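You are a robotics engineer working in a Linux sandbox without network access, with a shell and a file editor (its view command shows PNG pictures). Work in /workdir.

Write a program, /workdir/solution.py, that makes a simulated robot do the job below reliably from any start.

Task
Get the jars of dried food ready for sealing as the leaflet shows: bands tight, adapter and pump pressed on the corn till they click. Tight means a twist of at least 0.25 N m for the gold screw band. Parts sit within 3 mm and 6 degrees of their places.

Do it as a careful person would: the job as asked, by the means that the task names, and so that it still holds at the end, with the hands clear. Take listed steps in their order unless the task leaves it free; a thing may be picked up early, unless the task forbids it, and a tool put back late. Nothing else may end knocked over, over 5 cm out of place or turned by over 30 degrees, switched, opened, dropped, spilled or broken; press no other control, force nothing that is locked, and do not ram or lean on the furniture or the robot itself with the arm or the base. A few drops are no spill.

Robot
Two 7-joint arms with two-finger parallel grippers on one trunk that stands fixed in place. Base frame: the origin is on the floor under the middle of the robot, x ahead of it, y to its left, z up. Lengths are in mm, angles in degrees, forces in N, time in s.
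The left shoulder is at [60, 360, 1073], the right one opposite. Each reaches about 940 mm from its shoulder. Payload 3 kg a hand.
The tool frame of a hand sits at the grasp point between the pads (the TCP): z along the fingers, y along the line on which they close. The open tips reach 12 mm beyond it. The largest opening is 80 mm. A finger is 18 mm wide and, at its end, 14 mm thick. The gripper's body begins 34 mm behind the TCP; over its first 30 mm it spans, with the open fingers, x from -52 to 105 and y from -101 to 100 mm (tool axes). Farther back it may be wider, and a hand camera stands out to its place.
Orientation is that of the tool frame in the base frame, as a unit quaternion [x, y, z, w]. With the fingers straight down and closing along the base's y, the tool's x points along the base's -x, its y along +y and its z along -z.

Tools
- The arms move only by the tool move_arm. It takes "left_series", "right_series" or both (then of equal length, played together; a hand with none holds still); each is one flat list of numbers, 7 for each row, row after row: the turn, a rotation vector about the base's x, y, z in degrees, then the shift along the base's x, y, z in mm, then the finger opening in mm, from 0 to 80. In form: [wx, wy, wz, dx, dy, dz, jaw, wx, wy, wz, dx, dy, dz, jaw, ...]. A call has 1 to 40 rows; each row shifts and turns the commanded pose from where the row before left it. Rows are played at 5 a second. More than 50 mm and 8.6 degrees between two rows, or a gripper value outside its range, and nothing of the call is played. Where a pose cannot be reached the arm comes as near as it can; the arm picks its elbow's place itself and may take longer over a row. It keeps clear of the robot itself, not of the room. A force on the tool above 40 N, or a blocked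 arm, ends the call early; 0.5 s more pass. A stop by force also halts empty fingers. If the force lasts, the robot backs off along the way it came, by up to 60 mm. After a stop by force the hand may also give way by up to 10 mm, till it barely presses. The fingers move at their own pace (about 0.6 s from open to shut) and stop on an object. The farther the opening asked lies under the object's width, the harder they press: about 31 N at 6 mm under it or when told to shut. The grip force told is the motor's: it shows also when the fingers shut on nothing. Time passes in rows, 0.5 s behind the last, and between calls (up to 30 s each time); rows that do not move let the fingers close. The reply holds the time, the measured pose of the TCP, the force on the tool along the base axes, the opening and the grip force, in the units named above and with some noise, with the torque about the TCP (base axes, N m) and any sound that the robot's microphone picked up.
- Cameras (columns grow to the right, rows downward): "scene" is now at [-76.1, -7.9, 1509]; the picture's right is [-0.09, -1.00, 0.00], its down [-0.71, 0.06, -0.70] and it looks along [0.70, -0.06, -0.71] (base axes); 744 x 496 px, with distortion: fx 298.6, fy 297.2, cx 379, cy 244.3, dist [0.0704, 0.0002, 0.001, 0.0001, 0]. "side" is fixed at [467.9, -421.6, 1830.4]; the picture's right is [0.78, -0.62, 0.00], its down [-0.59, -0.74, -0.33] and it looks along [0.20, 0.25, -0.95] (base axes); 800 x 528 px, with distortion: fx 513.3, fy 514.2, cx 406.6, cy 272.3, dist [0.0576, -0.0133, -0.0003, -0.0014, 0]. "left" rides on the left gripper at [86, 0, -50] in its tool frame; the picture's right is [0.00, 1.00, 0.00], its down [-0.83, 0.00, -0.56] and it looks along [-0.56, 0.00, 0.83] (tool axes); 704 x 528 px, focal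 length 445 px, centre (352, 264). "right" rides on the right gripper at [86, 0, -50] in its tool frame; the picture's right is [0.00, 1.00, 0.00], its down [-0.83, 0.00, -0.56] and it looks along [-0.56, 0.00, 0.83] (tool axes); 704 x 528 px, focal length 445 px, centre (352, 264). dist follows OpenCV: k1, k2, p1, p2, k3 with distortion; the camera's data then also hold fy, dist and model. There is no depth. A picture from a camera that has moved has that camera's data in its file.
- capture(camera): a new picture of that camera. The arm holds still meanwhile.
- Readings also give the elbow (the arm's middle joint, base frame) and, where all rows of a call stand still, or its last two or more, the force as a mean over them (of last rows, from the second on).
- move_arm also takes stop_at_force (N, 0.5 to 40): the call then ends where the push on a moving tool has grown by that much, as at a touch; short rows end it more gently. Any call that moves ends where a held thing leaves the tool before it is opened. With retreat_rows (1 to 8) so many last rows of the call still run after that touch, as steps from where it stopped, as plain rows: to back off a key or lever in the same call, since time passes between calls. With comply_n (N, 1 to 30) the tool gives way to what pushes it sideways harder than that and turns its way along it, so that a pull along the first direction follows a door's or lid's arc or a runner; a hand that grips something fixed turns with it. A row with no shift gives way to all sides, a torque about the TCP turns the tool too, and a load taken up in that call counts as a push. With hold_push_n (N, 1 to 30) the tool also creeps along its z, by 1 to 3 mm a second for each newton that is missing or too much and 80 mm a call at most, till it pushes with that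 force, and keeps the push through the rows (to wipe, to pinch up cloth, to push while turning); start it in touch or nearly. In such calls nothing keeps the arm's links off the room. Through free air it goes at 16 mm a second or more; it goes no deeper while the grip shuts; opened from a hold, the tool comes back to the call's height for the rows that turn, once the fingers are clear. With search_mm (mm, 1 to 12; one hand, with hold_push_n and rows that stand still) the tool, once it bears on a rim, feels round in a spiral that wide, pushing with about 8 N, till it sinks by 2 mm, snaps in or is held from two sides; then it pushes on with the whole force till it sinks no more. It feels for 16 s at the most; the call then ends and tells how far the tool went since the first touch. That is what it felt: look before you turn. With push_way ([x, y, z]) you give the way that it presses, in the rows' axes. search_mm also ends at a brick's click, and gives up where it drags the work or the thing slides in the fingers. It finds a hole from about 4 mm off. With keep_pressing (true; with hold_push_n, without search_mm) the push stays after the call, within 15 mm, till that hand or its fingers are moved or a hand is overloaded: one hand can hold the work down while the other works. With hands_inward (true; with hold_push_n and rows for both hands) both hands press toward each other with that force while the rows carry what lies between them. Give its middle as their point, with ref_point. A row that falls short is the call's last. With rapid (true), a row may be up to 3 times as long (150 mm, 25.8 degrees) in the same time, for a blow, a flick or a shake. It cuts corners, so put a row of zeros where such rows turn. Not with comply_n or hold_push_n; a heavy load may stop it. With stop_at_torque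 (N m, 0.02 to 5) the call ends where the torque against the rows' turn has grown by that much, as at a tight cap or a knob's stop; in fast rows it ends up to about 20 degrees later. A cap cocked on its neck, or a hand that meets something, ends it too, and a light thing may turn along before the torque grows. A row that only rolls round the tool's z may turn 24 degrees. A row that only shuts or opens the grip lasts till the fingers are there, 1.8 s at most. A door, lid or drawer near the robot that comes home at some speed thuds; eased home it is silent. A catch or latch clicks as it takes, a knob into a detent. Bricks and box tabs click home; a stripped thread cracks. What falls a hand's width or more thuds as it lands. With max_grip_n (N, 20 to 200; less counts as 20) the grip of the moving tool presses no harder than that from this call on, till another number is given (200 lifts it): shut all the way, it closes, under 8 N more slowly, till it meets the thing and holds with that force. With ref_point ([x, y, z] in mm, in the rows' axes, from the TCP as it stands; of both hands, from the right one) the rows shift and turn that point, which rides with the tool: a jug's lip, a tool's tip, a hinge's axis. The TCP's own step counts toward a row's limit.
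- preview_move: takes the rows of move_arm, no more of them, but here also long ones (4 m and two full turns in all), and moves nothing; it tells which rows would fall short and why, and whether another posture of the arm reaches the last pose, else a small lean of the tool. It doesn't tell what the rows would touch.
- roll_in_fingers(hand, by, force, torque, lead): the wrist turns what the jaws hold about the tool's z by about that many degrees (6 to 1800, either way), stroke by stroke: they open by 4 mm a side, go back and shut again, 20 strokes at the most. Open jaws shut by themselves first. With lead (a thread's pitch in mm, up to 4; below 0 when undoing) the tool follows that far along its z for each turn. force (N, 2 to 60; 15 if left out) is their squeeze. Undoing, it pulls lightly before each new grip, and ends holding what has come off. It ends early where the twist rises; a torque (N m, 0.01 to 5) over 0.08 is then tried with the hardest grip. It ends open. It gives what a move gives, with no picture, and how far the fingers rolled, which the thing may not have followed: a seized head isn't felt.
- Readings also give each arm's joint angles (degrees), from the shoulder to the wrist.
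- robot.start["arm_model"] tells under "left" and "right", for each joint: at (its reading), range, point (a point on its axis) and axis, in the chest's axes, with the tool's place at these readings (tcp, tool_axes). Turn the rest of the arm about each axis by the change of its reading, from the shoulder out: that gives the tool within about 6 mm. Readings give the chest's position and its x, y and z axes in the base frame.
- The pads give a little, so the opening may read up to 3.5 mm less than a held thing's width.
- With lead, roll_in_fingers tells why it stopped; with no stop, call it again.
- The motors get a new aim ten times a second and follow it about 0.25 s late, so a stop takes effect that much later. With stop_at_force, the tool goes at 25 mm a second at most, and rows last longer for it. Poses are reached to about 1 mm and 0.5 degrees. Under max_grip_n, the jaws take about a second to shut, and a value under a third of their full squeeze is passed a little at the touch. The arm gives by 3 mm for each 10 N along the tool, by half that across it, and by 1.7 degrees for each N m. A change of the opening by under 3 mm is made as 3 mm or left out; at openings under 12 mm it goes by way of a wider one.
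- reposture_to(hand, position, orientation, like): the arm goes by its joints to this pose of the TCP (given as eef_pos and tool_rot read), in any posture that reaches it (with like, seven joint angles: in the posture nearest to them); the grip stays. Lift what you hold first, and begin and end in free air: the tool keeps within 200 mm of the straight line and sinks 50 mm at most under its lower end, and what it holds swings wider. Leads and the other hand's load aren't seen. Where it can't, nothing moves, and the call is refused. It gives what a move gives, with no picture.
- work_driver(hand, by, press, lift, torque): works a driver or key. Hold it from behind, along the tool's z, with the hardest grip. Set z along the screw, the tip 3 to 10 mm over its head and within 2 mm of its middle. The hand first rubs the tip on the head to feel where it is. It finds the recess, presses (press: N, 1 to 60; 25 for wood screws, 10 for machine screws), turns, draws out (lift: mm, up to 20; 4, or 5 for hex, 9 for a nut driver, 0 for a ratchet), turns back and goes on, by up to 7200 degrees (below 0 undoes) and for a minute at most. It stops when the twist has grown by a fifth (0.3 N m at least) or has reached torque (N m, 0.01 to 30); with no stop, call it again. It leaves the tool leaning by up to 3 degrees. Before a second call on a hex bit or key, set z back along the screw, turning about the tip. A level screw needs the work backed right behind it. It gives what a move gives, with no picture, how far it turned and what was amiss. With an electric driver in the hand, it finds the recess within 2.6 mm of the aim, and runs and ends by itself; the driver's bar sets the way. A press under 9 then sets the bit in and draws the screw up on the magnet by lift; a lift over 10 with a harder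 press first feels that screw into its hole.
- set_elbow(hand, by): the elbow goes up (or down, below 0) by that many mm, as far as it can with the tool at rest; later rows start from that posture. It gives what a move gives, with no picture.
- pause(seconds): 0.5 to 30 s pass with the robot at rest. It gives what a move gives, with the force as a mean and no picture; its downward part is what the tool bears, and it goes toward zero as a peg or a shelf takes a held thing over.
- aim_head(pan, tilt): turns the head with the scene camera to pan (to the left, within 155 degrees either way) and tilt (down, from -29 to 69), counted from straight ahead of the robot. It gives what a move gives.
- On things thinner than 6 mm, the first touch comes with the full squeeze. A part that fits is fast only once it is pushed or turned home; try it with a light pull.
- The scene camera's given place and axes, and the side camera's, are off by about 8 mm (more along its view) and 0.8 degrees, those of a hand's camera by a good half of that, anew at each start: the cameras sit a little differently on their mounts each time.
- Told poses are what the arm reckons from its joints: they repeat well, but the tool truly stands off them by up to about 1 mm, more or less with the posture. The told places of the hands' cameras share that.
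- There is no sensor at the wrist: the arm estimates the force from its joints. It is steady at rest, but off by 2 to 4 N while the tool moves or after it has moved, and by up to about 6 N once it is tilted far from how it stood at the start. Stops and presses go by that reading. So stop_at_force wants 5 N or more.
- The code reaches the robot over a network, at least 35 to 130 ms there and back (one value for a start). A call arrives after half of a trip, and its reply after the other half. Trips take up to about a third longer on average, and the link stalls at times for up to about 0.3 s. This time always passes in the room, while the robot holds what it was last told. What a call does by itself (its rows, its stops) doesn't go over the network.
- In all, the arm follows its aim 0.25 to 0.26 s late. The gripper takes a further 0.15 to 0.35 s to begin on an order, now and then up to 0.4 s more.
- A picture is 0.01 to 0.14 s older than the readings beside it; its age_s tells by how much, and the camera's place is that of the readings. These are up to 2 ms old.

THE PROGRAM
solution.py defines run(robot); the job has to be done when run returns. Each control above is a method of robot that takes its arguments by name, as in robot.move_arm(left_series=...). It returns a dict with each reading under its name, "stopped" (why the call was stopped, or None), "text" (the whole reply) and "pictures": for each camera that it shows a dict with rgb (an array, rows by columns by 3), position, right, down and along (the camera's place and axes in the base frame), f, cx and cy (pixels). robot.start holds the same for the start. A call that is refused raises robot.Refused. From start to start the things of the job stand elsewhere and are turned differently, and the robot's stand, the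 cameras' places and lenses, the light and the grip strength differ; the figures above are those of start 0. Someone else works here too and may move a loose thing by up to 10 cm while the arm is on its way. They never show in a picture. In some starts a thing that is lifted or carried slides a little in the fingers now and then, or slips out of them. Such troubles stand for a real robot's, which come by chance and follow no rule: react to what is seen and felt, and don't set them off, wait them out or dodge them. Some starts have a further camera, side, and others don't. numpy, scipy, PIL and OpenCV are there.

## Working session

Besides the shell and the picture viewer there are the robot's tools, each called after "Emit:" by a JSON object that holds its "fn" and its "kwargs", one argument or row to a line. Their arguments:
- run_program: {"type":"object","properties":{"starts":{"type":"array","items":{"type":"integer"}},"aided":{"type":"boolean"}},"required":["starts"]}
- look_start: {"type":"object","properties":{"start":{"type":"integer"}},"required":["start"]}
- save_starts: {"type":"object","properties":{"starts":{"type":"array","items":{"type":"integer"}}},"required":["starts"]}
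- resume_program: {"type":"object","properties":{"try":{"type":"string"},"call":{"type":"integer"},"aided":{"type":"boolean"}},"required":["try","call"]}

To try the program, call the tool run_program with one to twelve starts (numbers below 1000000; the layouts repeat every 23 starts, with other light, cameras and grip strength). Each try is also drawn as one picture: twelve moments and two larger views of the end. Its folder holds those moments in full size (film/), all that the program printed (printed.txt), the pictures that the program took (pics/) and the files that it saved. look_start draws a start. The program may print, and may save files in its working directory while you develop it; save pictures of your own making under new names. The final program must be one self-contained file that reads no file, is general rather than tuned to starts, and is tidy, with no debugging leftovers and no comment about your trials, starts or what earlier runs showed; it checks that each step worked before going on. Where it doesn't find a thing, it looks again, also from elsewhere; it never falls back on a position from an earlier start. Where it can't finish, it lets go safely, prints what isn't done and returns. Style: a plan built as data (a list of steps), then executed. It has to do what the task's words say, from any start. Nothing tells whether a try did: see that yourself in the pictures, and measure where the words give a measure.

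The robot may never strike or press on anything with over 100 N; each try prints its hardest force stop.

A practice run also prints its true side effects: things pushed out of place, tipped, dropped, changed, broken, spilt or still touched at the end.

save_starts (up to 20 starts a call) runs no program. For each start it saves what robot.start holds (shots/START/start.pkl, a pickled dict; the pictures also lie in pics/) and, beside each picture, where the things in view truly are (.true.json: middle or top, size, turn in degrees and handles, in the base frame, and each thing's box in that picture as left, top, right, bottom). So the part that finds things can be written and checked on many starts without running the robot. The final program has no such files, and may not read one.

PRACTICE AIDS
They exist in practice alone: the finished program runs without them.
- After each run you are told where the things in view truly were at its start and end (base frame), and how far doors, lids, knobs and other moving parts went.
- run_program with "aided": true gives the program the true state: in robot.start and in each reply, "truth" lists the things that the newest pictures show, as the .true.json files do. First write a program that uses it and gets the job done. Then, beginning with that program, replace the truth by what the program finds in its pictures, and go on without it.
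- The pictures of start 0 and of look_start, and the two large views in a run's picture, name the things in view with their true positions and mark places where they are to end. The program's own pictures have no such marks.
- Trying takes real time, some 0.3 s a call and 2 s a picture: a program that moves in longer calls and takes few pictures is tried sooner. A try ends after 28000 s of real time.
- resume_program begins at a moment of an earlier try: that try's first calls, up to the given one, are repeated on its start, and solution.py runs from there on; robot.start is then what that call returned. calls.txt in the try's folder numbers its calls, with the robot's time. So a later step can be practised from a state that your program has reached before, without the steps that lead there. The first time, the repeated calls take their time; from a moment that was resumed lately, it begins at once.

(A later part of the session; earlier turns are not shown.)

```bash
cd /workdir && cat dev/p3.py; cat dev/mk.py; cat dev/ev.py; cat dev/ends.py
```

```text
# ---------------------------------------------------------------------------------------------
# What is on the table, and how to take it
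# ---------------------------------------------------------------------------------------------

@dataclass(frozen=True)
class Hold:
    """How a part is held and brought to its seat."""
    grips: tuple        # where on its axis the pads bear, and how far beyond the TCP: best first
    width: float        # what the jaws read on it
    opening: float      # of the jaws round it
    entry: float        # how far over its place it may first touch
    peek: tuple         # how far beyond and over its place the camera sees past it to the seat
    pitches: tuple = (0, -10, 10, -20, 20, -30, -40)
    squeeze: float = FULL_SQUEEZE


HOLDS = {
    **dict.fromkeys(FOODS, Hold(((92, 5),), 65.2, OPEN, 19, (20, 115))),
    "absorber": Hold(((12, 8), (12, 9.5)), 34.2, 46, 30, (0, 85)),
    "lid": Hold(((1.5, 7),), 66.2, OPEN, 8, (10, 65), squeeze=20),
    "band": Hold(((9, 5), (11, 6), (13, 7)), 71.7, OPEN, 16, (20, 75)),
    "adapter": Hold(((44, 4),), 33.2, 52, 20, (35, 85)),
    "pump": Hold((*product((80, 88, 60, 30), (3, 8)), (70, 9.5)), 39.3, 50, 10, (0, 22),
                 (45, 35, 55, 25, 75, -75, 90, -90, 105, -105, 120, -120)),
}
AWKWARD = 250.0         # from this cost on, a grasp is worth avoiding
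RAKE = 30.0             # how far the pump is drawn nearer at a time
HOVER = 65.0            # how far short of a grasp the hand stops to look


class Scene:
    """What is known of the table. A stack is a ring of the holder and all that stands in it."""

    def __init__(self):
        self.holder = None
        self.trays = []
        self.loose = []
        self.lid_stands = []
        self.snags = []     # where the fingertips were bound when a grasp failed
        self.stacks = {food: [Thing(food + " ring", (TABLE + BOARD) * UP)] for food in FOODS}

    def set_holder(self, holder):
        self.holder = holder
        for food in FOODS:
            self.set_stack(food, ring_of(holder, food).foot)

    def set_stack(self, food, middle):
        self.stacks[food] = [thing.over(middle) for thing in self.stacks[food]]

    def place(self, kind, food):
        """A part where it is to end."""
        return Thing(kind, self.stacks[food][0].at(LEVELS[kind]))

    def seat(self, food):
        """The part on which the next one is centred."""
        return [thing for thing in self.stacks[food] if thing.kind != "absorber"][-1]

    def placed(self):
        return sum(self.stacks.values(), [])

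    def tray_near(self, point):
        return min(self.trays, key=lambda tray: apart(tray.middle, point))

    def note(self, thing):
        """Takes in a part that a look over the trays has shown. The stand of a lid is hidden
        under it at first, and looks like an absorber once it is bare."""
        floor = self.floor(thing.foot)
        on_stand = any(apart(thing.foot, stand.foot) < 12 for stand in self.lid_stands)
        if thing.kind == "lid" and not on_stand and thing.foot[2] > floor[2] + LID_STAND / 2:
            self.lid_stands.append(Thing("lid stand", floor))
        if not (thing.kind == "absorber" and on_stand or any(map(thing.overlaps, self.placed()))):
            self.loose.append(thing)

    def ceiling(self):
        """A height at which nothing is in the way."""
        if not self.trays:
            return TABLE + 135
        return max(thing.skin()[:, 2].max() for thing in self.loose + self.placed()) + 15

    def floor(self, points):
        """These points, set down on the table, a tray or the holder's board."""
        points = np.array(points, float)
        points[..., 2] = TABLE
        for slab, level in [(tray, TRAY) for tray in self.trays] + [(self.holder, BOARD)]:
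            points[..., 2] = np.where(slab.distance(points) < 0, TABLE + level, points[..., 2])
        return points

    def obstacles(self, thing):
        """Points on all that stands round a thing."""
        others = [other for other in self.loose + self.lid_stands + self.placed()
                  if not other.overlaps(thing)]
        return np.concatenate([other.skin() for other in others + self.trays + [self.holder]]
                              + [tray.skin(7) for tray in self.trays])


@dataclass(frozen=True, eq=False)
class Grasp:
    """A way to take a thing or to set it down."""
    cost: float
    arm: Arm = None
    thing: Thing = None
    pose: Pose = None


NO_GRASP = Grasp(np.inf)


def cheapest(grasps):
    return min(grasps, key=lambda grasp: grasp.cost, default=NO_GRASP)


def load_for(kind, pitch, height, depth):
    """A part in the tool's frame, as it is meant to sit between the jaws."""
    axis = UP @ attitude(0, pitch)
    return Thing(kind, depth * UP - height * axis, axis)


def pose_for(load, thing, rotation):
    """The tool's pose, near to the given orientation, that makes the load lie as the thing does."""
    rotation = turn(swing(rotation @ load.axis, thing.axis)) @ rotation
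    return Pose(thing.foot - rotation @ load.foot, rotation)


def peeking(pose, kind, aside=0.0):
    """From where the camera sees a seat, given the tool's pose with the part on that seat."""
    beyond, over = HOLDS[kind].peek
    return pose.shifted(at_height(pose.rotation @ [abs(aside) - beyond, aside, 0], over))


class Site:
    """A thing, or the place for one, with what stands round it."""

    def __init__(self, scene, thing):
        self.thing = thing
        self.floor = scene.floor(thing.middle)[2]
        self.is_seat = scene.holder.distance(thing.middle) < 0
        self.leftward = thing.middle[1] - scene.holder.middle[1]
        self.snags = np.reshape(scene.snags, (-1, 1, 3))
        points = scene.obstacles(thing)
        self.points = points[np.linalg.norm(points[:, :2] - thing.middle[:2], axis=1) < 230]

    def approach(self, arm, load):
        """Of all the tool's poses round the thing's axis, the one with most room and reach."""
        thing, opening = self.thing, HOLDS[self.thing.kind].opening
        hand = corners(hand_boxes(opening)).reshape(-1, 3)
        first = pose_for(load, thing, attitude(0))
        crossing = (max(0, -self.leftward * arm.side) / 90) ** 4
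        grasps = []
        for spin in range(0, 360, 10):
            pose = first.turned(spin * thing.axis, thing.foot)
            if lean_of(pose) > 60 or pose.to_base(hand)[:, 2].min() < self.floor + 1.2:
                continue
            before = peeking(pose, thing.kind) if self.is_seat else pose
            spare = min(arm.slack(pose), arm.slack(before.raised_to(TABLE + 220)))
            room = clearance(pose, opening, self.points) if spare > 0 else 0
            if room > 1.2 and clearance(pose.backed(HOVER), opening, self.points) > 5:
                snagged = np.linalg.norm(self.snags - fingertips(pose, opening), axis=-1) < 12
                cost = (lean_of(pose) + 150 / room + 0.5 * max(0, 20 - spare)
                        + 0.03 * abs(arm.wrist(pose)[1]) + crossing + 40 * snagged.sum())
                grasps.append(Grasp(cost, arm, thing, pose))
        return cheapest(grasps)


def plan_grasp(scene, arms, things, place):
    """The best way to take one of these things so that it can be set down at a place."""
    hold, target = HOLDS[place.kind], Site(scene, place)
    sources = [Site(scene, thing) for thing in things]
    grasps = []
    for (rank, grip), pitch, arm in product(enumerate(hold.grips), hold.pitches, arms):
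        load = load_for(place.kind, pitch, *grip)
        if clearance(Pose(np.zeros(3), np.eye(3)), OPEN, load.skin()) < 2:
            continue
        extra = 8 * rank + target.approach(arm, load).cost
        if extra < cheapest(grasps).cost:
            take = cheapest(site.approach(arm, load) for site in sources)
            grasps.append(replace(take, cost=take.cost + extra))
    return cheapest(grasps)


def free_spots(scene, thing):
    """Ways to lay a thing down on the trays, with room round it and near to the holder."""
    points = scene.obstacles(thing)[::3, :2]
    lying = thing.kind == "pump"
    height = thing.shape.radius if lying else thing.shape.height / 2
    spots = []
    for tray in scene.trays:
        cells = np.array([tray.point(x, y) for x, y in product(range(-120, 121, 10), repeat=2)])
        room = np.linalg.norm(cells[:, None, :2] - points, axis=-1).min(1)
        far = np.linalg.norm(cells[:, :2] - [500, scene.holder.middle[1]], axis=1)
        best = (np.minimum(room, 90) - 0.1 * far).argmax()
        middle = at_height(cells[best], TABLE + TRAY + height)
        if room[best] > (thing.shape.height / 2 if lying else thing.shape.radius) + 8:
            spots += [Thing(thing.kind, middle - axis * thing.shape.height / 2, axis)
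                      for axis in (heading(np.arange(0, 360, 30)) if lying else [UP])]
    return spots


def plan_relay(scene, arms, thing, food):
    """A grasp of a thing, and a free spot for it from which it is easy to take to its seat."""
    plans = [(NO_GRASP, None)]
    for arm in arms:
        spot = plan_grasp(scene, [arm], free_spots(scene, thing), scene.place(thing.kind, food))
        if spot.arm:
            plans.append((plan_grasp(scene, arms, [thing], spot.thing), spot.thing))
    return min(plans, key=lambda plan: plan[0].cost)


def plan_rake(scene, arm, pump, way):
    """The pose and the opening in which the far fingertip hooks well behind a lying pump, with
    room to draw it along a way. A hand that is partly open reaches farther than a shut one."""
    def has_room(pose, opening):
        hand = pose.to_base(corners(hand_boxes(opening)))
        return ((hand - scene.floor(hand))[..., 2].min() > 3
                and clearance(pose, opening, points) > 2)

    points = Site(scene, pump).points
    for behind, lean, opening in product(range(16, 0, -2), range(10, 36, 4), range(36, 70, 6)):
        tip = pump.at(58) - behind * way + (pump.shape.radius - 1 - behind / 4) * UP
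        poses = []
        for side in (1, -1):
            rotation = turn(lean * np.cross(UP, way)) @ attitude(bearing(way) + 90 * side)
            poses.append(Pose(tip - rotation @ [0, side * opening / 2, 12], rotation))
        for pose in sorted(poses, key=lambda pose: abs(arm.wrist(pose)[1])):
            if arm.slack(pose) > -3 and all(has_room(pose.shifted(by * way), opening)
                                            for by in np.linspace(0, RAKE, 4)):
                return pose, opening
    return None


def strain(arm, holder, lean):
    """By how much an arm with its fingers at this lean is too short for the farthest ring."""
    top = max((ring_of(holder, food).at(190) for food in FOODS),
              key=lambda point: apart(point, arm.shoulder))
    return max(0, 10 - arm.slack(arm.posed(top, lean * unit(np.cross(top - arm.shoulder, UP)), 0)))


def plan_pull(scene, left, right):
    """The least shift of the holder between the trays that brings its rings within easy reach."""
    points = np.concatenate([thing.skin() for thing in scene.trays + scene.loose])
    front = max(tray.skin()[:, 0].min() for tray in scene.trays)
    gap = min(scene.holder.distance(points).min() - 1, 4)
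    options = []
    for direction in range(156, 205, 2):
        for length in range(0, 250, 5):
            shift = length * heading(direction)
            holder = replace(scene.holder, middle=scene.holder.middle + shift)
            room = holder.distance(points).min()
            if length and (room < gap or holder.middle[0] < front + 65):
                break
            cost = 4 * strain(right, holder, 0) + strain(left, holder, 20) + 0.2 * length
            options.append((cost - 0.3 * min(room, 12) * (length > 0), shift))
    return min(options, key=lambda option: option[0])[1]
import sys,json,argparse
a=argparse.ArgumentParser(); a.add_argument('run',nargs='?'); a.add_argument('title',nargs='?'); a.add_argument('--stop'); a.add_argument('--extra'); a.add_argument('--final',action='store_true'); a=a.parse_args()
D='/workdir/dev/'; s=''.join(open(D+f'p{i}.py').read() for i in (1,2,3,4))
if not a.final:
    r=a.run and [d for d in map(json.loads,open(f'/workdir/runs/{a.run}/steps.jsonl')) if a.title in d['title']][0]
    if r: print('resume at call',r['call'],r['title'])
    s+=open(D+'tail.py').read()+f'\nRESUME={r!r}\nSTOP={a.stop!r}\n'+(open(D+a.extra).read() if a.extra else '')
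compile(s,'s','exec'); open('/workdir/solution.py','w').write(s)
"""end state of aided runs, from the last truth seen of each stack"""
import sys,glob,json,numpy as np
for run in sorted(sum([glob.glob(f'/workdir/runs/{p}*') for p in sys.argv[1:]],[])):
    R={}
    for d in map(json.loads,open(run+'/looks.jsonl')):
        for j in d['truth']:
            if 'dried' in j['name']:
                for a in d['truth']:
                    e=np.subtract(a['centre'],j['centre'])
                    if a is not j and np.hypot(*e[:2])<20 and 0<e[2]<60: R[a['name'].split()[-1][:3],j['name'][13:]]=np.hypot(*e[:2])
    log=open(run+'/log.txt').read().splitlines()
    print(run.split('/')[-1],*[k+' '+','.join('%.1f'%v for (q,f),v in R.items() if q==k) for k in ('abs','lid')],'T',*[('|' if ', 8) ' in l and '24,' not in l else l.split()[-1]) for l in log if 'twist (' in l])
import sys,glob
from PIL import Image, ImageDraw
ds=sorted(glob.glob('/workdir/runs/%s_start*'%sys.argv[1]))
W,H=420,330
im=Image.new('RGB',(W*4,H*((len(ds)+3)//4)))
for i,d in enumerate(ds):
    ps=sorted(p for p in glob.glob(d+'/pics/*.*') if not p.endswith('json'))
    f=Image.open(sorted(glob.glob(d+'/film/*'))[-1]).convert('RGB').crop((180,70,460,290)).resize((W,H),Image.LANCZOS)
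    ImageDraw.Draw(f).text((4,4),d[-8:],fill='yellow')
    im.paste(f,(W*(i%4),H*(i//4)))
    print(d,[p.split('/')[-1] for p in ps[-6:]])
im.save('/workdir/dev/ends_%s.png'%sys.argv[1])
```

```bash
cd /workdir && python dev/mk.py && tail -5 solution.py
```

```text
    if STOP: del PLAN[[STOP in s.title for s in PLAN].index(True):]
    _run(SPY)

RESUME=None
STOP=None
```

Emit:
{"fn": "run_program", "kwargs": {
  "starts": [41,136,31,27],
  "aided": true
}}

```text
start 41: the program ran to its end; ended at 1140 s after 545 calls; force stops 0; side effects: none; picture: runs/092_start41/film.png
truly, at the start (base frame, mm): jar holder middle [767.0, -92.0, 758.0], turned -90.0 degrees; jar of dried corn middle [664.0, 116.0, 793.0], turned -78.0 degrees; oxygen absorber middle [618.0, 330.0, 752.0], turned 168.0 degrees; gold jar lid middle [641.0, -275.0, 758.0], turned -90.0 degrees; jar of dried peas middle [631.0, 209.0, 793.0], turned -166.0 degrees; oxygen absorber middle [679.0, 329.0, 752.0], turned -78.0 degrees; gold jar lid middle [641.0, -375.0, 758.0], turned -90.0 degrees; jar of dried carrots middle [766.0, 137.0, 793.0], turned -78.0 degrees; oxygen absorber middle [752.0, 367.0, 752.0], turned -23.0 degrees; gold jar lid middle [745.0, -275.0, 758.0], turned -90.0 degrees; jar of dried beets middle [745.0, 235.0, 793.0], turned -78.0 degrees; oxygen absorber middle [832.0, 301.0, 752.0], turned -67.0 degrees; gold jar lid middle [745.0, -375.0, 758.0], turned -90.0 degrees; gold screw band middle [641.0, -475.0, 753.0], turned -90.0 degrees; gold screw band middle [745.0, -475.0, 753.0], turned -90.0 degrees; gold screw band middle [840.0, -426.0, 753.0], turned 173.0 degrees
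truly, at the end (base frame, mm): jar holder middle [695.0, -84.0, 758.0], turned -91.0 degrees; jar of dried corn middle [639.0, -141.0, 808.0], turned -58.0 degrees; gold jar lid middle [754.0, -143.0, 857.0], turned -109.0 degrees; jar of dried peas middle [642.0, -25.0, 808.0], turned 99.0 degrees; oxygen absorber middle [638.0, -141.0, 835.0], turned -78.0 degrees; gold jar lid middle [639.0, -141.0, 857.0], turned -70.0 degrees; jar of dried carrots middle [756.0, -29.0, 808.0], turned 171.0 degrees; oxygen absorber middle [754.0, -143.0, 835.0], turned 179.0 degrees; gold jar lid middle [756.0, -29.0, 857.0], turned -102.0 degrees; jar of dried beets middle [754.0, -143.0, 808.0], turned 104.0 degrees; oxygen absorber middle [642.0, -26.0, 835.0], turned -151.0 degrees; gold jar lid middle [642.0, -26.0, 857.0], turned -136.0 degrees; gold screw band middle [754.0, -143.0, 852.0], turned -22.0 degrees; gold screw band middle [756.0, -29.0, 852.0], turned 43.0 degrees; gold screw band middle [642.0, -25.0, 852.0], turned -148.0 degrees; teal jar adapter middle [639.0, -141.0, 866.0], turned -70.0 degrees
The jars are ready for sealing.

start 136: the program ran to its end; ended at 1206 s after 556 calls; force stops 0; side effects: none; picture: runs/092_start136/film.png
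truly, at the start (base frame, mm): jar holder middle [663.0, -117.0, 758.0], turned -85.0 degrees; jar of dried corn middle [591.0, 85.0, 793.0], turned -90.0 degrees; oxygen absorber middle [512.0, 161.0, 748.0], turned -11.0 degrees; gold jar lid middle [586.0, -329.0, 758.0], turned -88.0 degrees; jar of dried peas middle [591.0, 185.0, 793.0], turned -90.0 degrees; oxygen absorber middle [555.0, 317.0, 752.0], turned 20.0 degrees; gold jar lid middle [590.0, -429.0, 758.0], turned -88.0 degrees; jar of dried carrots middle [695.0, 85.0, 793.0], turned -90.0 degrees; oxygen absorber middle [717.0, 318.0, 752.0], turned 78.0 degrees; gold jar lid middle [690.0, -325.0, 758.0], turned -88.0 degrees; jar of dried beets middle [695.0, 185.0, 793.0], turned -90.0 degrees; oxygen absorber middle [787.0, 227.0, 752.0], turned 35.0 degrees; gold jar lid middle [694.0, -425.0, 758.0], turned -88.0 degrees; gold screw band middle [593.0, -529.0, 753.0], turned -88.0 degrees; gold screw band middle [718.0, -520.0, 753.0], turned -53.0 degrees; gold screw band middle [817.0, -525.0, 753.0], turned 93.0 degrees
truly, at the end (base frame, mm): jar holder middle [663.0, -117.0, 758.0], turned -85.0 degrees; jar of dried corn middle [614.0, -180.0, 808.0], turned 179.0 degrees; oxygen absorber middle [614.0, -180.0, 835.0], turned -141.0 degrees; gold jar lid middle [727.0, -170.0, 857.0], turned 169.0 degrees; jar of dried peas middle [604.0, -64.0, 808.0], turned -174.0 degrees; oxygen absorber middle [727.0, -167.0, 835.0], turned 172.0 degrees; gold jar lid middle [614.0, -180.0, 857.0], turned -9.0 degrees; jar of dried carrots middle [719.0, -56.0, 808.0], turned 177.0 degrees; oxygen absorber middle [718.0, -56.0, 835.0], turned 105.0 degrees; gold jar lid middle [718.0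, -56.0, 857.0], turned 179.0 degrees; jar of dried beets middle [727.0, -170.0, 808.0], turned 84.0 degrees; oxygen absorber middle [604.0, -66.0, 835.0], turned -19.0 degrees; gold jar lid middle [604.0, -64.0, 857.0], turned -152.0 degrees; gold screw band middle [719.0, -56.0, 852.0], turned 74.0 degrees; gold screw band middle [604.0, -64.0, 852.0], turned -93.0 degrees; gold screw band middle [727.0, -170.0, 852.0], turned -119.0 degrees
The jars are ready for sealing.

start 31: the program ran to its end; ended at 1460 s after 586 calls; force stops 0; side effects: none; picture: runs/092_start31/film.png
truly, at the start (base frame, mm): jar holder middle [693.0, -30.0, 758.0], turned -92.0 degrees; jar of dried corn middle [541.0, 185.0, 793.0], turned -90.0 degrees; oxygen absorber middle [526.0, 411.0, 752.0], turned -61.0 degrees; gold jar lid middle [521.0, -227.0, 758.0], turned -89.0 degrees; jar of dried peas middle [541.0, 285.0, 793.0], turned -90.0 degrees; oxygen absorber middle [617.0, 404.0, 752.0], turned -12.0 degrees; gold jar lid middle [522.0, -327.0, 758.0], turned -89.0 degrees; jar of dried carrots middle [645.0, 185.0, 793.0], turned -90.0 degrees; oxygen absorber middle [676.0, 370.0, 752.0], turned 167.0 degrees; gold jar lid middle [625.0, -226.0, 758.0], turned -89.0 degrees; jar of dried beets middle [645.0, 285.0, 793.0], turned -90.0 degrees; oxygen absorber middle [771.0, 380.0, 752.0], turned -63.0 degrees; gold jar lid middle [626.0, -326.0, 758.0], turned -89.0 degrees; gold screw band middle [523.0, -427.0, 753.0], turned -89.0 degrees; gold screw band middle [627.0, -426.0, 753.0], turned -89.0 degrees; gold screw band middle [715.0, -387.0, 753.0], turned -83.0 degrees
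truly, at the end (base frame, mm): jar holder middle [679.0, -26.0, 758.0], turned -92.0 degrees; jar of dried corn middle [622.0, -81.0, 808.0], turned -160.0 degrees; oxygen absorber middle [706.0, -27.0, 767.0], turned 154.0 degrees; gold jar lid middle [521.0, -227.0, 758.0], turned -89.0 degrees; jar of dried peas middle [627.0, 35.0, 808.0], turned -110.0 degrees; oxygen absorber middle [621.0, -80.0, 835.0], turned 22.0 degrees; gold jar lid middle [522.0, -327.0, 758.0], turned -89.0 degrees; jar of dried carrots middle [742.0, 30.0, 808.0], turned 180.0 degrees; oxygen absorber middle [626.0, 35.0, 835.0], turned 164.0 degrees; gold jar lid middle [625.0, -226.0, 758.0], turned -89.0 degrees; jar of dried beets middle [737.0, -86.0, 808.0], turned 111.0 degrees; oxygen absorber middle [742.0, 29.0, 835.0], turned -113.0 degrees; gold jar lid middle [626.0, -326.0, 758.0], turned -89.0 degrees; gold screw band middle [523.0, -427.0, 753.0], turned -89.0 degrees; gold screw band middle [627.0, -426.0, 753.0], turned -89.0 degrees; gold screw band middle [715.0, -387.0, 753.0], turned -83.0 degrees
lay an absorber on the beets: the absorber slipped out of the fingers
lay an absorber on the beets: the absorber is out of reach
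Not to be seen: absorber
lay an absorber on the beets: no absorber is to be seen
Not to be seen: absorber
lay an absorber on the beets: no absorber is to be seen
lay an absorber on the beets: the absorber is out of reach
Not to be seen: absorber
lay an absorber on the beets: no absorber is to be seen
Not to be seen: absorber
lay an absorber on the beets: no absorber is to be seen
lay an absorber on the beets: the absorber is out of reach
Not done: lay an absorber on the beets; lay a lid on the peas; lay a lid on the corn; lay a lid on the carrots; lay a lid on the beets; screw a band on the peas; screw a band on the carrots; screw a band on the beets; press the adapter on the corn; press the pump into the adapter

start 27: the program ran to its end; ended at 1104 s after 549 calls; force stops 0; side effects: none; picture: runs/092_start27/film.png
truly, at the start (base frame, mm): jar holder middle [698.0, -13.0, 758.0], turned 176.0 degrees; jar of dried corn middle [570.0, 188.0, 793.0], turned -94.0 degrees; oxygen absorber middle [580.0, 390.0, 752.0], turned -90.0 degrees; gold jar lid middle [588.0, -217.0, 758.0], turned -93.0 degrees; jar of dried peas middle [591.0, 285.0, 793.0], turned -90.0 degrees; oxygen absorber middle [650.0, 390.0, 752.0], turned -90.0 degrees; gold jar lid middle [582.0, -317.0, 758.0], turned -93.0 degrees; jar of dried carrots middle [695.0, 185.0, 793.0], turned -90.0 degrees; oxygen absorber middle [778.0, 304.0, 752.0], turned -131.0 degrees; gold jar lid middle [692.0, -223.0, 758.0], turned -93.0 degrees; jar of dried beets middle [695.0, 285.0, 793.0], turned -90.0 degrees; oxygen absorber middle [837.0, 382.0, 752.0], turned 126.0 degrees; gold jar lid middle [686.0, -323.0, 758.0], turned -93.0 degrees; gold screw band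 middle [576.0, -417.0, 753.0], turned -93.0 degrees; gold screw band middle [680.0, -423.0, 753.0], turned -93.0 degrees; gold screw band middle [790.0, -422.0, 753.0], turned 42.0 degrees
truly, at the end (base frame, mm): jar holder middle [679.0, -15.0, 758.0], turned 176.0 degrees; jar of dried corn middle [627.0, 43.0, 808.0], turned -83.0 degrees; oxygen absorber middle [732.0, -79.0, 835.0], turned 125.0 degrees; gold jar lid middle [618.0, -71.0, 857.0], turned -125.0 degrees; jar of dried peas middle [740.0, 34.0, 808.0], turned -43.0 degrees; oxygen absorber middle [628.0, 42.0, 835.0], turned -81.0 degrees; gold jar lid middle [627.0, 44.0, 857.0], turned -86.0 degrees; jar of dried carrots middle [732.0, -79.0, 808.0], turned 155.0 degrees; oxygen absorber middle [740.0, 33.0, 835.0], turned -144.0 degrees; gold jar lid middle [732.0, -79.0, 857.0], turned 173.0 degrees; jar of dried beets middle [618.0, -71.0, 808.0], turned -111.0 degrees; oxygen absorber middle [618.0, -71.0, 835.0], turned 55.0 degrees; gold jar lid middle [740.0, 34.0, 857.0], turned -37.0 degrees; gold screw band middle [732.0, -79.0, 852.0], turned -44.0 degrees; gold screw band middle [740.0, 34.0, 852.0], turned 47.0 degrees; gold screw band middle [618.0, -71.0, 852.0], turned -173.0 degrees
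screw a band on the carrots: the band does not go down to its seat
The jars are ready for sealing.
```

```bash
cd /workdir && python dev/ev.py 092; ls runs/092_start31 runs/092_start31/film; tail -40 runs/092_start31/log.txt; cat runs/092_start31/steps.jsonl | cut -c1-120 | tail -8
```

```text
092_start136 abs 2.0,0.0,1.0,3.0 lid 0.0,0.0,1.0,0.0 T | 0.33 0.51 | 0.50 | 0.37
092_start27 abs 1.0,1.4,0.0,0.0 lid 0.0,1.0,0.0,0.0 T | 0.62 | 0.45 | 0.58
092_start31 abs 1.0,1.4,1.0 lid  T
092_start41 abs 1.0,1.0,0.0,0.0 lid 1.0,0.0,0.0,0.0 T | 0.31 0.48 | 0.35 | 0.55
runs/092_start31:
calls.txt
film
film.png
log.txt
looks.jsonl
pics
printed.txt
solution.py
steps.jsonl

runs/092_start31/film:
00_0s.png
01_46s.png
02_104s.png
03_167s.png
04_233s.png
05_324s.png
06_419s.png
07_615s.png
08_871s.png
09_1083s.png
10_1284s.png
11_1460s.png
 #559 1387s l move7 [ 612.5  273.8 1032.3] F [0 0 0] Tz -0.17 w 15.2 j3 19 ey 339 
 #560 LOOK left
 #561 1389s l move8 [ 604.3   82.6 1033.1] F [1 0 1] Tz 0.02 w 15.2 j3 27 ey 300 
 #562 LOOK left
 #563 1392s l move11 [ 828.9   78.5 1032.3] F [2 0 0] Tz 0.05 w 15.2 j3 29 ey 295 
 #564 LOOK left
 #565 1395s l move14 [ 822.7  343.6 1033.6] F [1 2 0] Tz 0.01 w 15.2 j3 15 ey 351 
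 #566 LOOK left
 #567 1398s l move9 [ 599.5  383.7 1033.9] F [0 0 1] Tz -0.18 w 15.2 j3 14 ey 356 
 #568 LOOK left
   tray [646.  284.8 751. ] 0 0.92
   survey left True stan1.2 pump1.1[925.8 237.4 760.2]@86
 #569 1411s l move12 [ 530.4  414.7 1040.5] F [1 1 1] Tz 0.15 w 15.2 j3 7 ey 355 
 #570 1416s r move20 [ 731.6 -227.1 1039.5] F [-2  1  1] Tz 0.02 w 79.9 j3 14 ey -351 
 #571 LOOK right
 #572 1420s r move17 [ 642.3 -321.3 1039.4] F [1 1 1] Tz 0.26 w 79.9 j3 21 ey -371 
 #573 LOOK right
 #574 1424s r move17 [ 744.1 -403.1 1039.7] F [0 2 0] Tz 0.17 w 79.9 j3 28 ey -411 
 #575 LOOK right
 #576 1426s r move7 [ 612.  -324.2 1032.5] F [1 1 2] Tz 0.19 w 79.9 j3 31 ey -352 
 #577 LOOK right
 #578 1428s r move8 [ 604.4 -133.7 1032.4] F [1 0 1] Tz 0.16 w 79.9 j3 38 ey -326 
 #579 LOOK right
 #580 1431s r move9 [ 827.2 -130.2 1032.4] F [0 2 2] Tz 0.02 w 79.9 j3 35 ey -320 
 #581 LOOK right
 #582 1434s r move11 [ 822.3 -394.8 1032.8] F [0 1 1] Tz 0.25 w 79.9 j3 25 ey -390 
 #583 LOOK right
 #584 1436s r move9 [ 599.7 -435.  1032. ] F [1 0 2] Tz 0.32 w 79.9 j3 28 ey -368 
 #585 LOOK right
   tray [ 626.  -325.2  751. ] 0 0.88
   survey right True adap1.1 lid1.1 lid1.0 lid1.1 lid1.1 band1.0 band1.0 band0.9 abso1.0
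   grasp inf None
   grasp 35 ('left', array([586. , 234.8, 752.4]), 'lean 10 roll -12')
   grasp inf None
   grasp 24 ('right', array([ 576. , -275.2,  752.4]), 'lean 0 roll 36')
   grasp inf None
   !! TROUBLE the absorber is out of reach
== push the trays back (call 585)
== take the hands clear (call 585)
 #586 1460s r move13 [ 529.4 -465.4 1038.9] F [1 3 2] Tz 0.25 w 79.9 j3 19 ey -349 
{"call": 81, "title": "stand the carrots in the holder", "state": {"holder": [[682.6614581021138, -26.291518907723162, 7
{"call": 93, "title": "stand the beets in the holder", "state": {"holder": [[682.6614581021138, -26.291518907723162, 759
{"call": 105, "title": "lay an absorber on the peas", "state": {"holder": [[682.6614581021138, -26.291518907723162, 759.
{"call": 117, "title": "lay an absorber on the corn", "state": {"holder": [[682.6614581021138, -26.291518907723162, 759.
{"call": 129, "title": "lay an absorber on the carrots", "state": {"holder": [[682.6614581021138, -26.291518907723162, 7
{"call": 159, "title": "lay an absorber on the beets", "state": {"holder": [[682.6614581021138, -26.291518907723162, 759
{"call": 585, "title": "push the trays back", "state": {"holder": [[682.9352236882834, -25.228204805388252, 759.0], -2.5
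{"call": 585, "title": "take the hands clear", "state": {"holder": [[682.9352236882834, -25.228204805388252, 759.0], -2.
```

View /workdir/runs/092_start31/film.png

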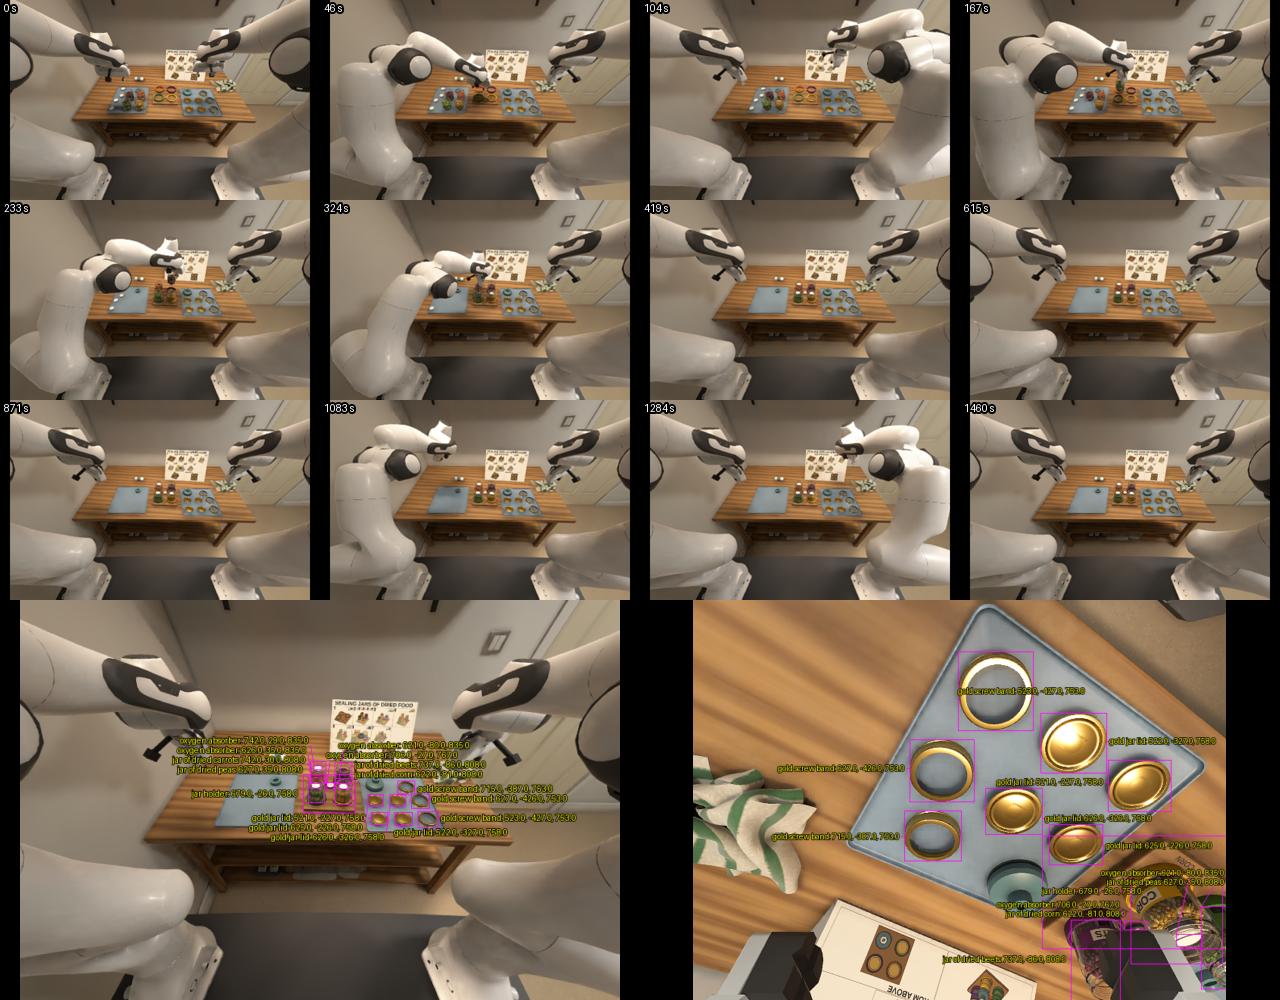

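```bash
cd /workdir && for d in runs/*/; do if [ -f $d/printed.txt ] && grep -q -e "ready for sealing" -e "Not done" $d/printed.txt; then s=$(grep -h "slipped" $d/printed.txt | sed 's/ out of the fingers//' | tr '\n' ';'); e=$(tail -1 $d/printed.txt | cut -c1-50); if [ -n "$s" ]; then echo "$d $s => $e"; fi; fi; done; ls -d runs/*/ | wc -l; grep -n "slipped" -B12 runs/092_start31/log.txt | head -40
```

```text
runs/014_start0/ stand the corn in the holder: the corn slipped; => Not done: stand the corn in the holder; stand the 
runs/029_start22/ stand the peas in the holder: the peas slipped; => Not done: screw a band on the beets, and the 3 ste
runs/037_start20/ press the adapter on the corn: the adapter slipped;press the adapter on the corn: the adapter slipped;press the adapter on the corn: the adapter slipped; => The jars are ready for sealing.
runs/041_start15/ stand the peas in the holder: the peas slipped; => The jars are ready for sealing.
runs/042_start19/ press the pump into the adapter: the pump slipped;press the pump into the adapter: the pump slipped; => The jars are ready for sealing.
runs/044_start19/ stand the beets in the holder: the beets slipped; => +0 n1 t0 a0 | +1 n4 t0 a0 | -1 n1 t1 a0 | +0 n1 t0
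runs/048_start43/ press the adapter on the corn: the adapter slipped; => The jars are ready for sealing.
runs/050_start36/ stand the corn in the holder: the corn slipped;stand the beets in the holder: the beets slipped;press the pump into the adapter: the pump slipped; => The jars are ready for sealing.
runs/050_start42/ press the pump into the adapter: the pump slipped; => The jars are ready for sealing.
runs/051_start108/ press the pump into the adapter: the pump slipped; => The jars are ready for sealing.
runs/051_start110/ lay a lid on the corn: the lid slipped; => Not done: lay a lid on the beets; screw a band on 
runs/052_start114/ stand the carrots in the holder: the carrots slipped; => The jars are ready for sealing.
runs/056_start49/ stand the corn in the holder: the corn slipped; => The jars are ready for sealing.
runs/057_start124/ stand the carrots in the holder: the carrots slipped; => The jars are ready for sealing.
runs/057_start126/ stand the corn in the holder: the corn slipped; => The jars are ready for sealing.
runs/074_start49/ cycles: the adapter slipped; => The jars are ready for sealing.
runs/078_start20/ stand the peas in the holder: the peas slipped; => The jars are ready for sealing.
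runs/079_start136/ press the pump into the adapter: the pump slipped; => Not done: press the pump into the adapter
runs/079_start139/ lay a lid on the carrots: the lid slipped; => The jars are ready for sealing.
runs/079_start140/ lay an absorber on the corn: the absorber slipped;press the adapter on the corn: the adapter slipped; => The jars are ready for sealing.
runs/079_start144/ lay a lid on the carrots: the lid slipped; => Not done: lay a lid on the beets; screw a band on 
runs/079_start145/ stand the corn in the holder: the corn slipped; => The jars are ready for sealing.
runs/079_start146/ stand the corn in the holder: the corn slipped; => The jars are ready for sealing.
runs/086_start20/ cycles: the lid slipped;cycles: the lid slipped; => The jars are ready for sealing.
runs/086_start49/ cycles: the lid slipped; => The jars are ready for sealing.
runs/089_start136/ stand the beets in the holder: the beets slipped; => The jars are ready for sealing.
runs/092_start31/ lay an absorber on the beets: the absorber slipped; => Not done: lay an absorber on the beets; lay a lid 
286
234- #159 LOOK left
235-   sight carrots [743.   28.7 808. ] tilt 0.0@-54 e0.86 c0.07 err [ 1.  -1.3  0. ] moved [0.1 0.1 0. ]
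236-   sight absorber [743.   28.5 835. ] tilt 0.0@-4 e1.12 c1.00 err [ 1.  -0.5  0. ] moved [-0.1 -0.2  0. ]
237-== lay an absorber on the beets (call 159)
238-   grasp 74 ('left', array([526.3, 409.6, 752.4]), 'lean 10 roll -31')
239- #160 336s l move16 [530.8 397.6 829.1] F [0 0 0] Tz -0.19 w 45.9 j3 -21 ey 332 
240- #161 LOOK left
241-   sight absorber [527.2 409.4 752.4] tilt 0.0@-96 e1.09 c1.00 err [ 1.2 -1.6  0.4] moved [ 0.9 -0.3 -0. ]
242- #162 339s l move15 stop_at_force=8 [527.9 408.2 766. ] F [-1  0  0] Tz -0.16 w 45.9 j3 -19 ey 323 
243- #163 341s l move2 max_grip_n=200 [528.  408.1 766.1] F [-1  0  0] Tz -0.16 w 34.0 j3 -19 ey 323 
244- #164 342s l move2 max_grip_n=200 [528.  408.1 766.1] F [-1  0  0] Tz -0.16 w 34.0 j3 -19 ey 323 
245- #165 347s l move26 [720.7 -56.2 931.3] F [0 0 1] Tz 0.13 w 0.0 j3 5 ey 215 row 24 (left): the held thing left the tool; t heard: thud
246:   !! TROUBLE the absorber slipped out of the fingers
```

```bash
cd /workdir && sed -n 1,330p dev/p1.py
```

```text
"""Gets four jars of dried food ready for sealing, in the order of the leaflet.

Lengths are in mm, angles in degrees and forces in N, all in the robot's base frame.
"""
from collections import Counter
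from contextlib import suppress
from dataclasses import dataclass, field, replace
from itertools import dropwhile, product

import cv2
import numpy as np
from scipy.optimize import least_squares
from scipy.spatial.transform import Rotation

UP = np.array([0.0, 0.0, 1.0])
FLAT = np.eye(3)[:2]

# ---------------------------------------------------------------------------------------------
# The parts
# ---------------------------------------------------------------------------------------------

TABLE = 740.0           # height of the table's top
TRAY = 4.4              # a tray's floor over the table
TRAY_RIM = 11.0
TRAY_HALF = (166.0, 155.0)
LID_STAND = 12.0        # a lid's stand over the tray
PUMP_STAND = 4.0        # the foot of the upright pump over the tray, in its stand or beside it
BOARD = 19.0            # the holder's board over the table
THREAD = 4.8            # how far a band goes down as it is screwed on
COCKED = (18.0, 21.5)   # the tilts of a band that hangs on the lid's edge
RING_PITCH = 114.6
RING_CORNERS = {"peas": (-1, 1), "corn": (-1, -1), "carrots": (1, 1), "beets": (1, -1)}
FOODS = tuple(RING_CORNERS)
PARTS = Counter(FOODS, absorber=4, lid=4, band=3, adapter=1, pump=1)

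# How high each part's foot ends over the board.
LEVELS = {**dict.fromkeys(FOODS, 0.0), "absorber": 68.0, "lid": 96.7, "band": 84.0,
          "adapter": 80.2, "pump": 121.2}

# Colour classes: ranges of hue and saturation in the plane (log R/G, log B/G).
COLOURS = {
    "wood": (-62, -44, 0.27, 0.66),
    "gold": (-105, -63, 0.20, 1.30),
    "teal": (152, 200, 0.16, 0.50),
    "peas": (-128, -93, 0.35, 2.00),
    "corn": (-92, -64, 0.40, 2.00),
    "carrots": (-50, -15, 0.35, 2.00),
    "beets": (-5, 45, 0.15, 2.00),
    "peas ring": (-140, -108, 0.45, 2.00),
    "corn ring": (-104, -69, 0.50, 3.00),
    "carrots ring": (-62, -35, 0.60, 3.00),
    "beets ring": (22, 60, 0.40, 2.00),
}
WOOD_CHROMA = np.array([0.26, -0.36], np.float32)
SEEN = 0.62             # how well a thing's edges have to match a picture


@dataclass(frozen=True)
class Shape:
    """A round part, as circles (radius, height, ...) about its axis.

    A slope is that of the surface's normal: 90 along the axis, 0 straight out.
    """
    hull: tuple         # (radius, height): their convex hull is the outline
    rims: tuple         # (radius, height, slope): edges on the surface
    patches: tuple      # (radius, height, slope, colour): what it looks like
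    beside: tuple       # (radius, height, colour): where that colour has to end
    height: float
    crisp: float        # the share of its edges that a good picture shows

    @property
    def radius(self):
        return max(radius for radius, _ in self.hull)


def jar_shape(food):
    return Shape(hull=((36.6, 5), (36.6, 71), (34.8, 80), (34.2, 91), (32.3, 97.3)),
                 rims=((32.3, 97.3, 90), (29.6, 98, 90), (30.5, 64, 90),
                       (36.8, 25, 0), (36.8, 50, 0)),
                 patches=tuple((r, 66, 90, c) for r in (8, 17, 25) for c in (food, "grainy")),
                 beside=((48, 66, food), (52, 66, "grainy")), height=98, crisp=0.7)


def ring_shape(food):
    colour = food + " ring"
    return Shape(hull=((43.7, 0), (43.7, 18.5)), rims=((43.7, 18.5, 90),),
                 patches=((41.5, 18.5, 90, colour),),
                 beside=((57, 10, colour),), height=18.5, crisp=0.9)


SHAPES = {
    "absorber": Shape(hull=((18, 1.5), (18, 14.5), (16.6, 16)),
                      rims=((18, 5, 0), (18, 11, 0)),
                      patches=((5, 16, 90, "bright"), (13, 16, 90, "bright")),
                      beside=((23, 9, "bright"),), height=16, crisp=0.85),
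    "lid": Shape(hull=((33.9, 0.8), (33.5, 3)), rims=((29.6, 3, 90), (26.6, 1.8, 90)),
                 patches=tuple((r, 3, 90, "gold") for r in (6, 15, 24, 31)),
                 beside=((41, 3, "gold"),), height=3, crisp=0.9),
    "band": Shape(hull=((36.2, 0.5), (36, 14.5), (34.8, 17)), rims=((28.5, 17, 90),),
                  patches=((32, 17, 90, "gold"),),
                  beside=((8, 9, "gold"), (48, 9, "gold")), height=17, crisp=0.95),
    "adapter": Shape(hull=((42.8, 1), (42.7, 18), (39.7, 25)),
                     rims=((5.5, 49.5, 90), (16.15, 51, 90)),
                     patches=((11, 51, 90, "teal"), (26, 30, 90, "teal"), (36, 26, 90, "teal")),
                     beside=((56, 14, "teal"),), height=51, crisp=0.85),
    "stand": Shape(hull=((26.6, 0), (26.6, 19)), rims=((17.2, 19, 90), (26.6, 19, 90)),
                   patches=((22, 19, 90, "teal"),),
                   beside=((38, 10, "teal"),), height=19, crisp=0.85),
    "lid stand": Shape(hull=((18, 0), (18, LID_STAND)), rims=(), patches=(), beside=(),
                       height=LID_STAND, crisp=1),
    "pump": Shape(hull=((11, 10), (20, 22), (20.2, 41), (20.2, 76.5), (20, 97), (17, 100)),
                  rims=((20.2, 41, 0), (20.2, 76.5, 0), (8, 100.5, 90), (17, 100, 90)),
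                  patches=((20, 30, 0, "white"), (20, 48, 0, "teal"), (20, 69, 0, "teal"),
                           (20, 88, 0, "white"), (13, 100, 90, "white"), (3, 100, 90, "teal")),
                  beside=((31, 58, "teal"),), height=100, crisp=0.75),
    **{food: jar_shape(food) for food in FOODS},
    **{food + " ring": ring_shape(food) for food in FOODS},
}


@dataclass(eq=False)
class Thing:
    """A part and its pose: the middle of its foot, and the axis from there to its top."""
    kind: str
    foot: np.ndarray
    axis: np.ndarray = field(default_factory=UP.copy)
    edges: float = 0.0      # how well its edges matched the picture: about 1 at best
    colour: float = 0.0     # how well its colours did

    @property
    def shape(self):
        return SHAPES[self.kind]

    @property
    def middle(self):
        return self.at(self.shape.height / 2)

    @property
    def top(self):
        return self.at(self.shape.height)

    @property
    def tilt(self):
        return float(np.degrees(np.arccos(min(self.axis[2], 1))))

    @property
    def score(self):
        return 2 * self.edges + self.colour

    def at(self, height):
        return self.foot + height * self.axis

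    def over(self, point, rise=0.0):
        """The same thing with its foot over a point, and higher by rise."""
        return replace(self, foot=at_height(point, self.foot[2] + rise))

    def overlaps(self, other):
        """Whether the two claim the same place, as seen from above."""
        if {self.kind, other.kind} == {"pump", "stand"}:
            return False
        mine, theirs = (np.linspace(t.at(0.2 * t.shape.height), t.at(0.85 * t.shape.height), 5)
                        for t in (self, other))
        gap = np.linalg.norm((mine[:, None] - theirs)[..., :2], axis=-1).min()
        return gap < 0.75 * (self.shape.radius + other.shape.radius)

    def skin(self):
        """Points on its surface, for keeping clear of it."""
        circles = list(self.shape.hull) + [rim[:2] for rim in self.shape.rims]
        for (r0, h0), (r1, h1) in zip(self.shape.hull, self.shape.hull[1:]):
            circles += [(max(r0, r1), h) for h in np.arange(h0 + 12, h1, 12)]
        circles += [(r / 2, h) for r, h in (self.shape.hull[0], self.shape.hull[-1])]
        rounds = [self.at(h) + r * spokes(self.axis, 20) for r, h in circles]
        return np.concatenate(rounds + [[self.foot]])


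# ---------------------------------------------------------------------------------------------
# Geometry
# ---------------------------------------------------------------------------------------------

def unit(v):
    return v / np.maximum(np.linalg.norm(v, axis=-1, keepdims=True), 1e-9)


def turn(rotation_vector):
    return Rotation.from_rotvec(rotation_vector, degrees=True).as_matrix()


def turn_between(before, after):
    return Rotation.from_matrix(after @ before.T).as_rotvec(degrees=True)


def heading(degrees):
    angle = np.radians(degrees)
    return np.stack([np.cos(angle), np.sin(angle), 0 * angle], -1)


def bearing(v):
    return float(np.degrees(np.arctan2(v[1], v[0])))


def wrap(degrees):
    return (degrees + 180) % 360 - 180


def apart(a, b):
    """The distance of two points as seen from above."""
    return float(np.hypot(a[0] - b[0], a[1] - b[1]))


def at_height(point, z):
    return np.array([point[0], point[1], z], float)


def spokes(axis, count):
    """Unit vectors evenly spread round an axis."""
    first = unit(np.cross([0, 1, 0] if abs(axis[2]) > 0.7 else UP, axis))
    flat = heading(np.arange(count) * 360 / count)
    return flat[:, :1] * first + flat[:, 1:2] * np.cross(axis, first)


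def grid(xs, ys, z):
    x, y = np.meshgrid(xs, ys, indexing="ij")
    return np.stack([x, y, np.full(x.shape, float(z))], -1)


@dataclass(frozen=True, eq=False)
class Pose:
    """A place and an orientation of the tool."""
    position: np.ndarray
    rotation: np.ndarray

    def shifted(self, by):
        return Pose(self.position + by, self.rotation)

    def backed(self, by):
        """The pose drawn back along the fingers."""
        return self.shifted(-by * self.rotation[:, 2])

    def raised_to(self, z):
        return Pose(at_height(self.position, max(z, self.position[2])), self.rotation)

    def turned(self, rotation_vector, pivot):
        change = turn(rotation_vector)
        return Pose(pivot + change @ (self.position - pivot), change @ self.rotation)

    def to_base(self, points):
        return self.position + points @ self.rotation.T

    def to_tool(self, points):
        return (points - self.position) @ self.rotation

    def holding(self, thing):
        """The thing in the tool's frame."""
        return replace(thing, foot=self.to_tool(thing.foot), axis=thing.axis @ self.rotation)

    def carrying(self, load):
        """The load in the base frame."""
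        return replace(load, foot=self.to_base(load.foot), axis=self.rotation @ load.axis)


@dataclass(frozen=True, eq=False)
class Slab:
    """A rectangle on the table: a tray or the holder's board. middle is level with its edge."""
    middle: np.ndarray
    yaw: float
    half: tuple = (118.0, 115.0)

    def point(self, x, y):
        return self.middle + x * heading(self.yaw) + y * heading(self.yaw + 90)

    def distance(self, points):
        """How far these points lie outside of it, as seen from above."""
        return (abs((points - self.middle) @ turn(self.yaw * UP))[..., :2] - self.half).max(-1)

    def skin(self, inset=0.0):
        corners = [self.point(x * (self.half[0] - inset), y * (self.half[1] - inset))
                   for x, y in ((1, 1), (-1, 1), (-1, -1), (1, -1), (1, 1))]
        return np.concatenate([np.linspace(a, b, 80) for a, b in zip(corners, corners[1:])])


def ring_of(holder, food):
    return Thing(food + " ring", holder.point(*np.multiply(RING_CORNERS[food], RING_PITCH / 2)))


# ---------------------------------------------------------------------------------------------
# Seeing
# ---------------------------------------------------------------------------------------------

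def chroma(rgb):
    logs = np.log(cv2.GaussianBlur(rgb.astype(np.float32), (0, 0), 0.9) + 6)
    return logs[..., [0, 2]] - logs[..., [1]]


def colour_cast(pictures):
    """The colour of the light as a camera shows it, judged by the wood in its pictures."""
    tones = np.concatenate([chroma(rgb)[(rgb.max(-1) < 245) & (rgb.max(-1) > 70)][::7]
                            for rgb in (picture["rgb"] for picture in pictures)])
    wood = np.array([0.34, -0.48])
    for reach in (0.2, 0.12, 0.1):
        near = np.linalg.norm(tones - wood, axis=1) < reach
        if near.any():
            wood = np.median(tones[near], axis=0)
    return (wood - WOOD_CHROMA).astype(np.float32)


class View:
    """A hand camera's picture. mount corrects the camera's told place: a shift and a turn."""

    def __init__(self, picture, mount, cast):
        self.picture = picture
        self.rgb = np.asarray(picture["rgb"])
        self.focal = picture["f"]
        self.centre = np.array([picture["cx"], picture["cy"]])
        self.cast = cast
        self.remount(mount)
        lab = cv2.cvtColor(self.rgb.astype(np.float32) / 255, cv2.COLOR_RGB2Lab)
        self.lab = cv2.GaussianBlur(lab, (0, 0), 0.8)
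        self.slopes = [cv2.Sobel(self.lab, -1, *order, scale=1 / 8) for order in ((1, 0), (0, 1))]
        tone = chroma(self.rgb) - cast
        self.hue = np.degrees(np.arctan2(tone[..., 1], tone[..., 0]))
        self.saturation = np.linalg.norm(tone, axis=-1)
        self.clear = np.pad(np.ones(np.array(self.hue.shape) - 6, np.float32), 3)
        self.masks = {}

    def remount(self, mount):
        told = np.array([self.picture[key] for key in ("right", "down", "along")])
        self.place = np.asarray(self.picture["position"]) + mount[:3] @ told
        self.axes = turn(mount[3:]) @ told

    def project(self, points):
```

```bash
cd /workdir && cat dev/t40.py; python dev/t40.py 092_start136 beets; python dev/t40.py 092_start136 peas; grep -n "twist (" runs/092_start136/log.txt
```

```text
import sys,json,numpy as np
run,food=sys.argv[1:3]
last=None
for d in map(json.loads,open(f'/workdir/runs/{run}/looks.jsonl')):
    for j in d['truth']:
        if j['name'].endswith('dried '+food):
            for a in d['truth']:
                e=np.subtract(a['centre'],j['centre'])
                if 'absorber' in a['name'] and np.hypot(*e[:2])<20 and 0<e[2]<40:
                    s=(tuple(j['centre']),j['yaw'],tuple(e[:2]),a['yaw'])
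                    if s!=last: print(d['n'],*s)
                    last=s
190 (728.0, -168.0, 808.0) 107.0 (np.float64(-5.0), np.float64(7.0)) -164.0
199 (728.0, -168.0, 808.0) 107.0 (np.float64(0.0), np.float64(0.0)) -164.0
351 (729.0, -169.0, 808.0) 103.0 (np.float64(-1.0), np.float64(2.0)) -169.0
362 (727.0, -170.0, 808.0) 84.0 (np.float64(0.0), np.float64(3.0)) 172.0
107 (603.0, -64.0, 808.0) -120.0 (np.float64(-1.0), np.float64(1.0)) 35.0
116 (603.0, -64.0, 808.0) -120.0 (np.float64(2.0), np.float64(1.0)) 35.0
125 (603.0, -64.0, 808.0) -120.0 (np.float64(0.0), np.float64(0.0)) 35.0
271 (603.0, -64.0, 808.0) -125.0 (np.float64(0.0), np.float64(0.0)) 30.0
292 (604.0, -64.0, 808.0) -174.0 (np.float64(0.0), np.float64(-2.0)) -19.0
396:   twist ('r', 270, 8) 0.02
409:   twist ('r', 30, 24, 4) 0.33
420:   twist ('r', 30, 24, 5) 0.51
454:   twist ('r', 270, 8) 0.04
467:   twist ('r', 30, 24, 4) 0.50
501:   twist ('r', 270, 8) 0.03
514:   twist ('r', 30, 24, 4) 0.37
```

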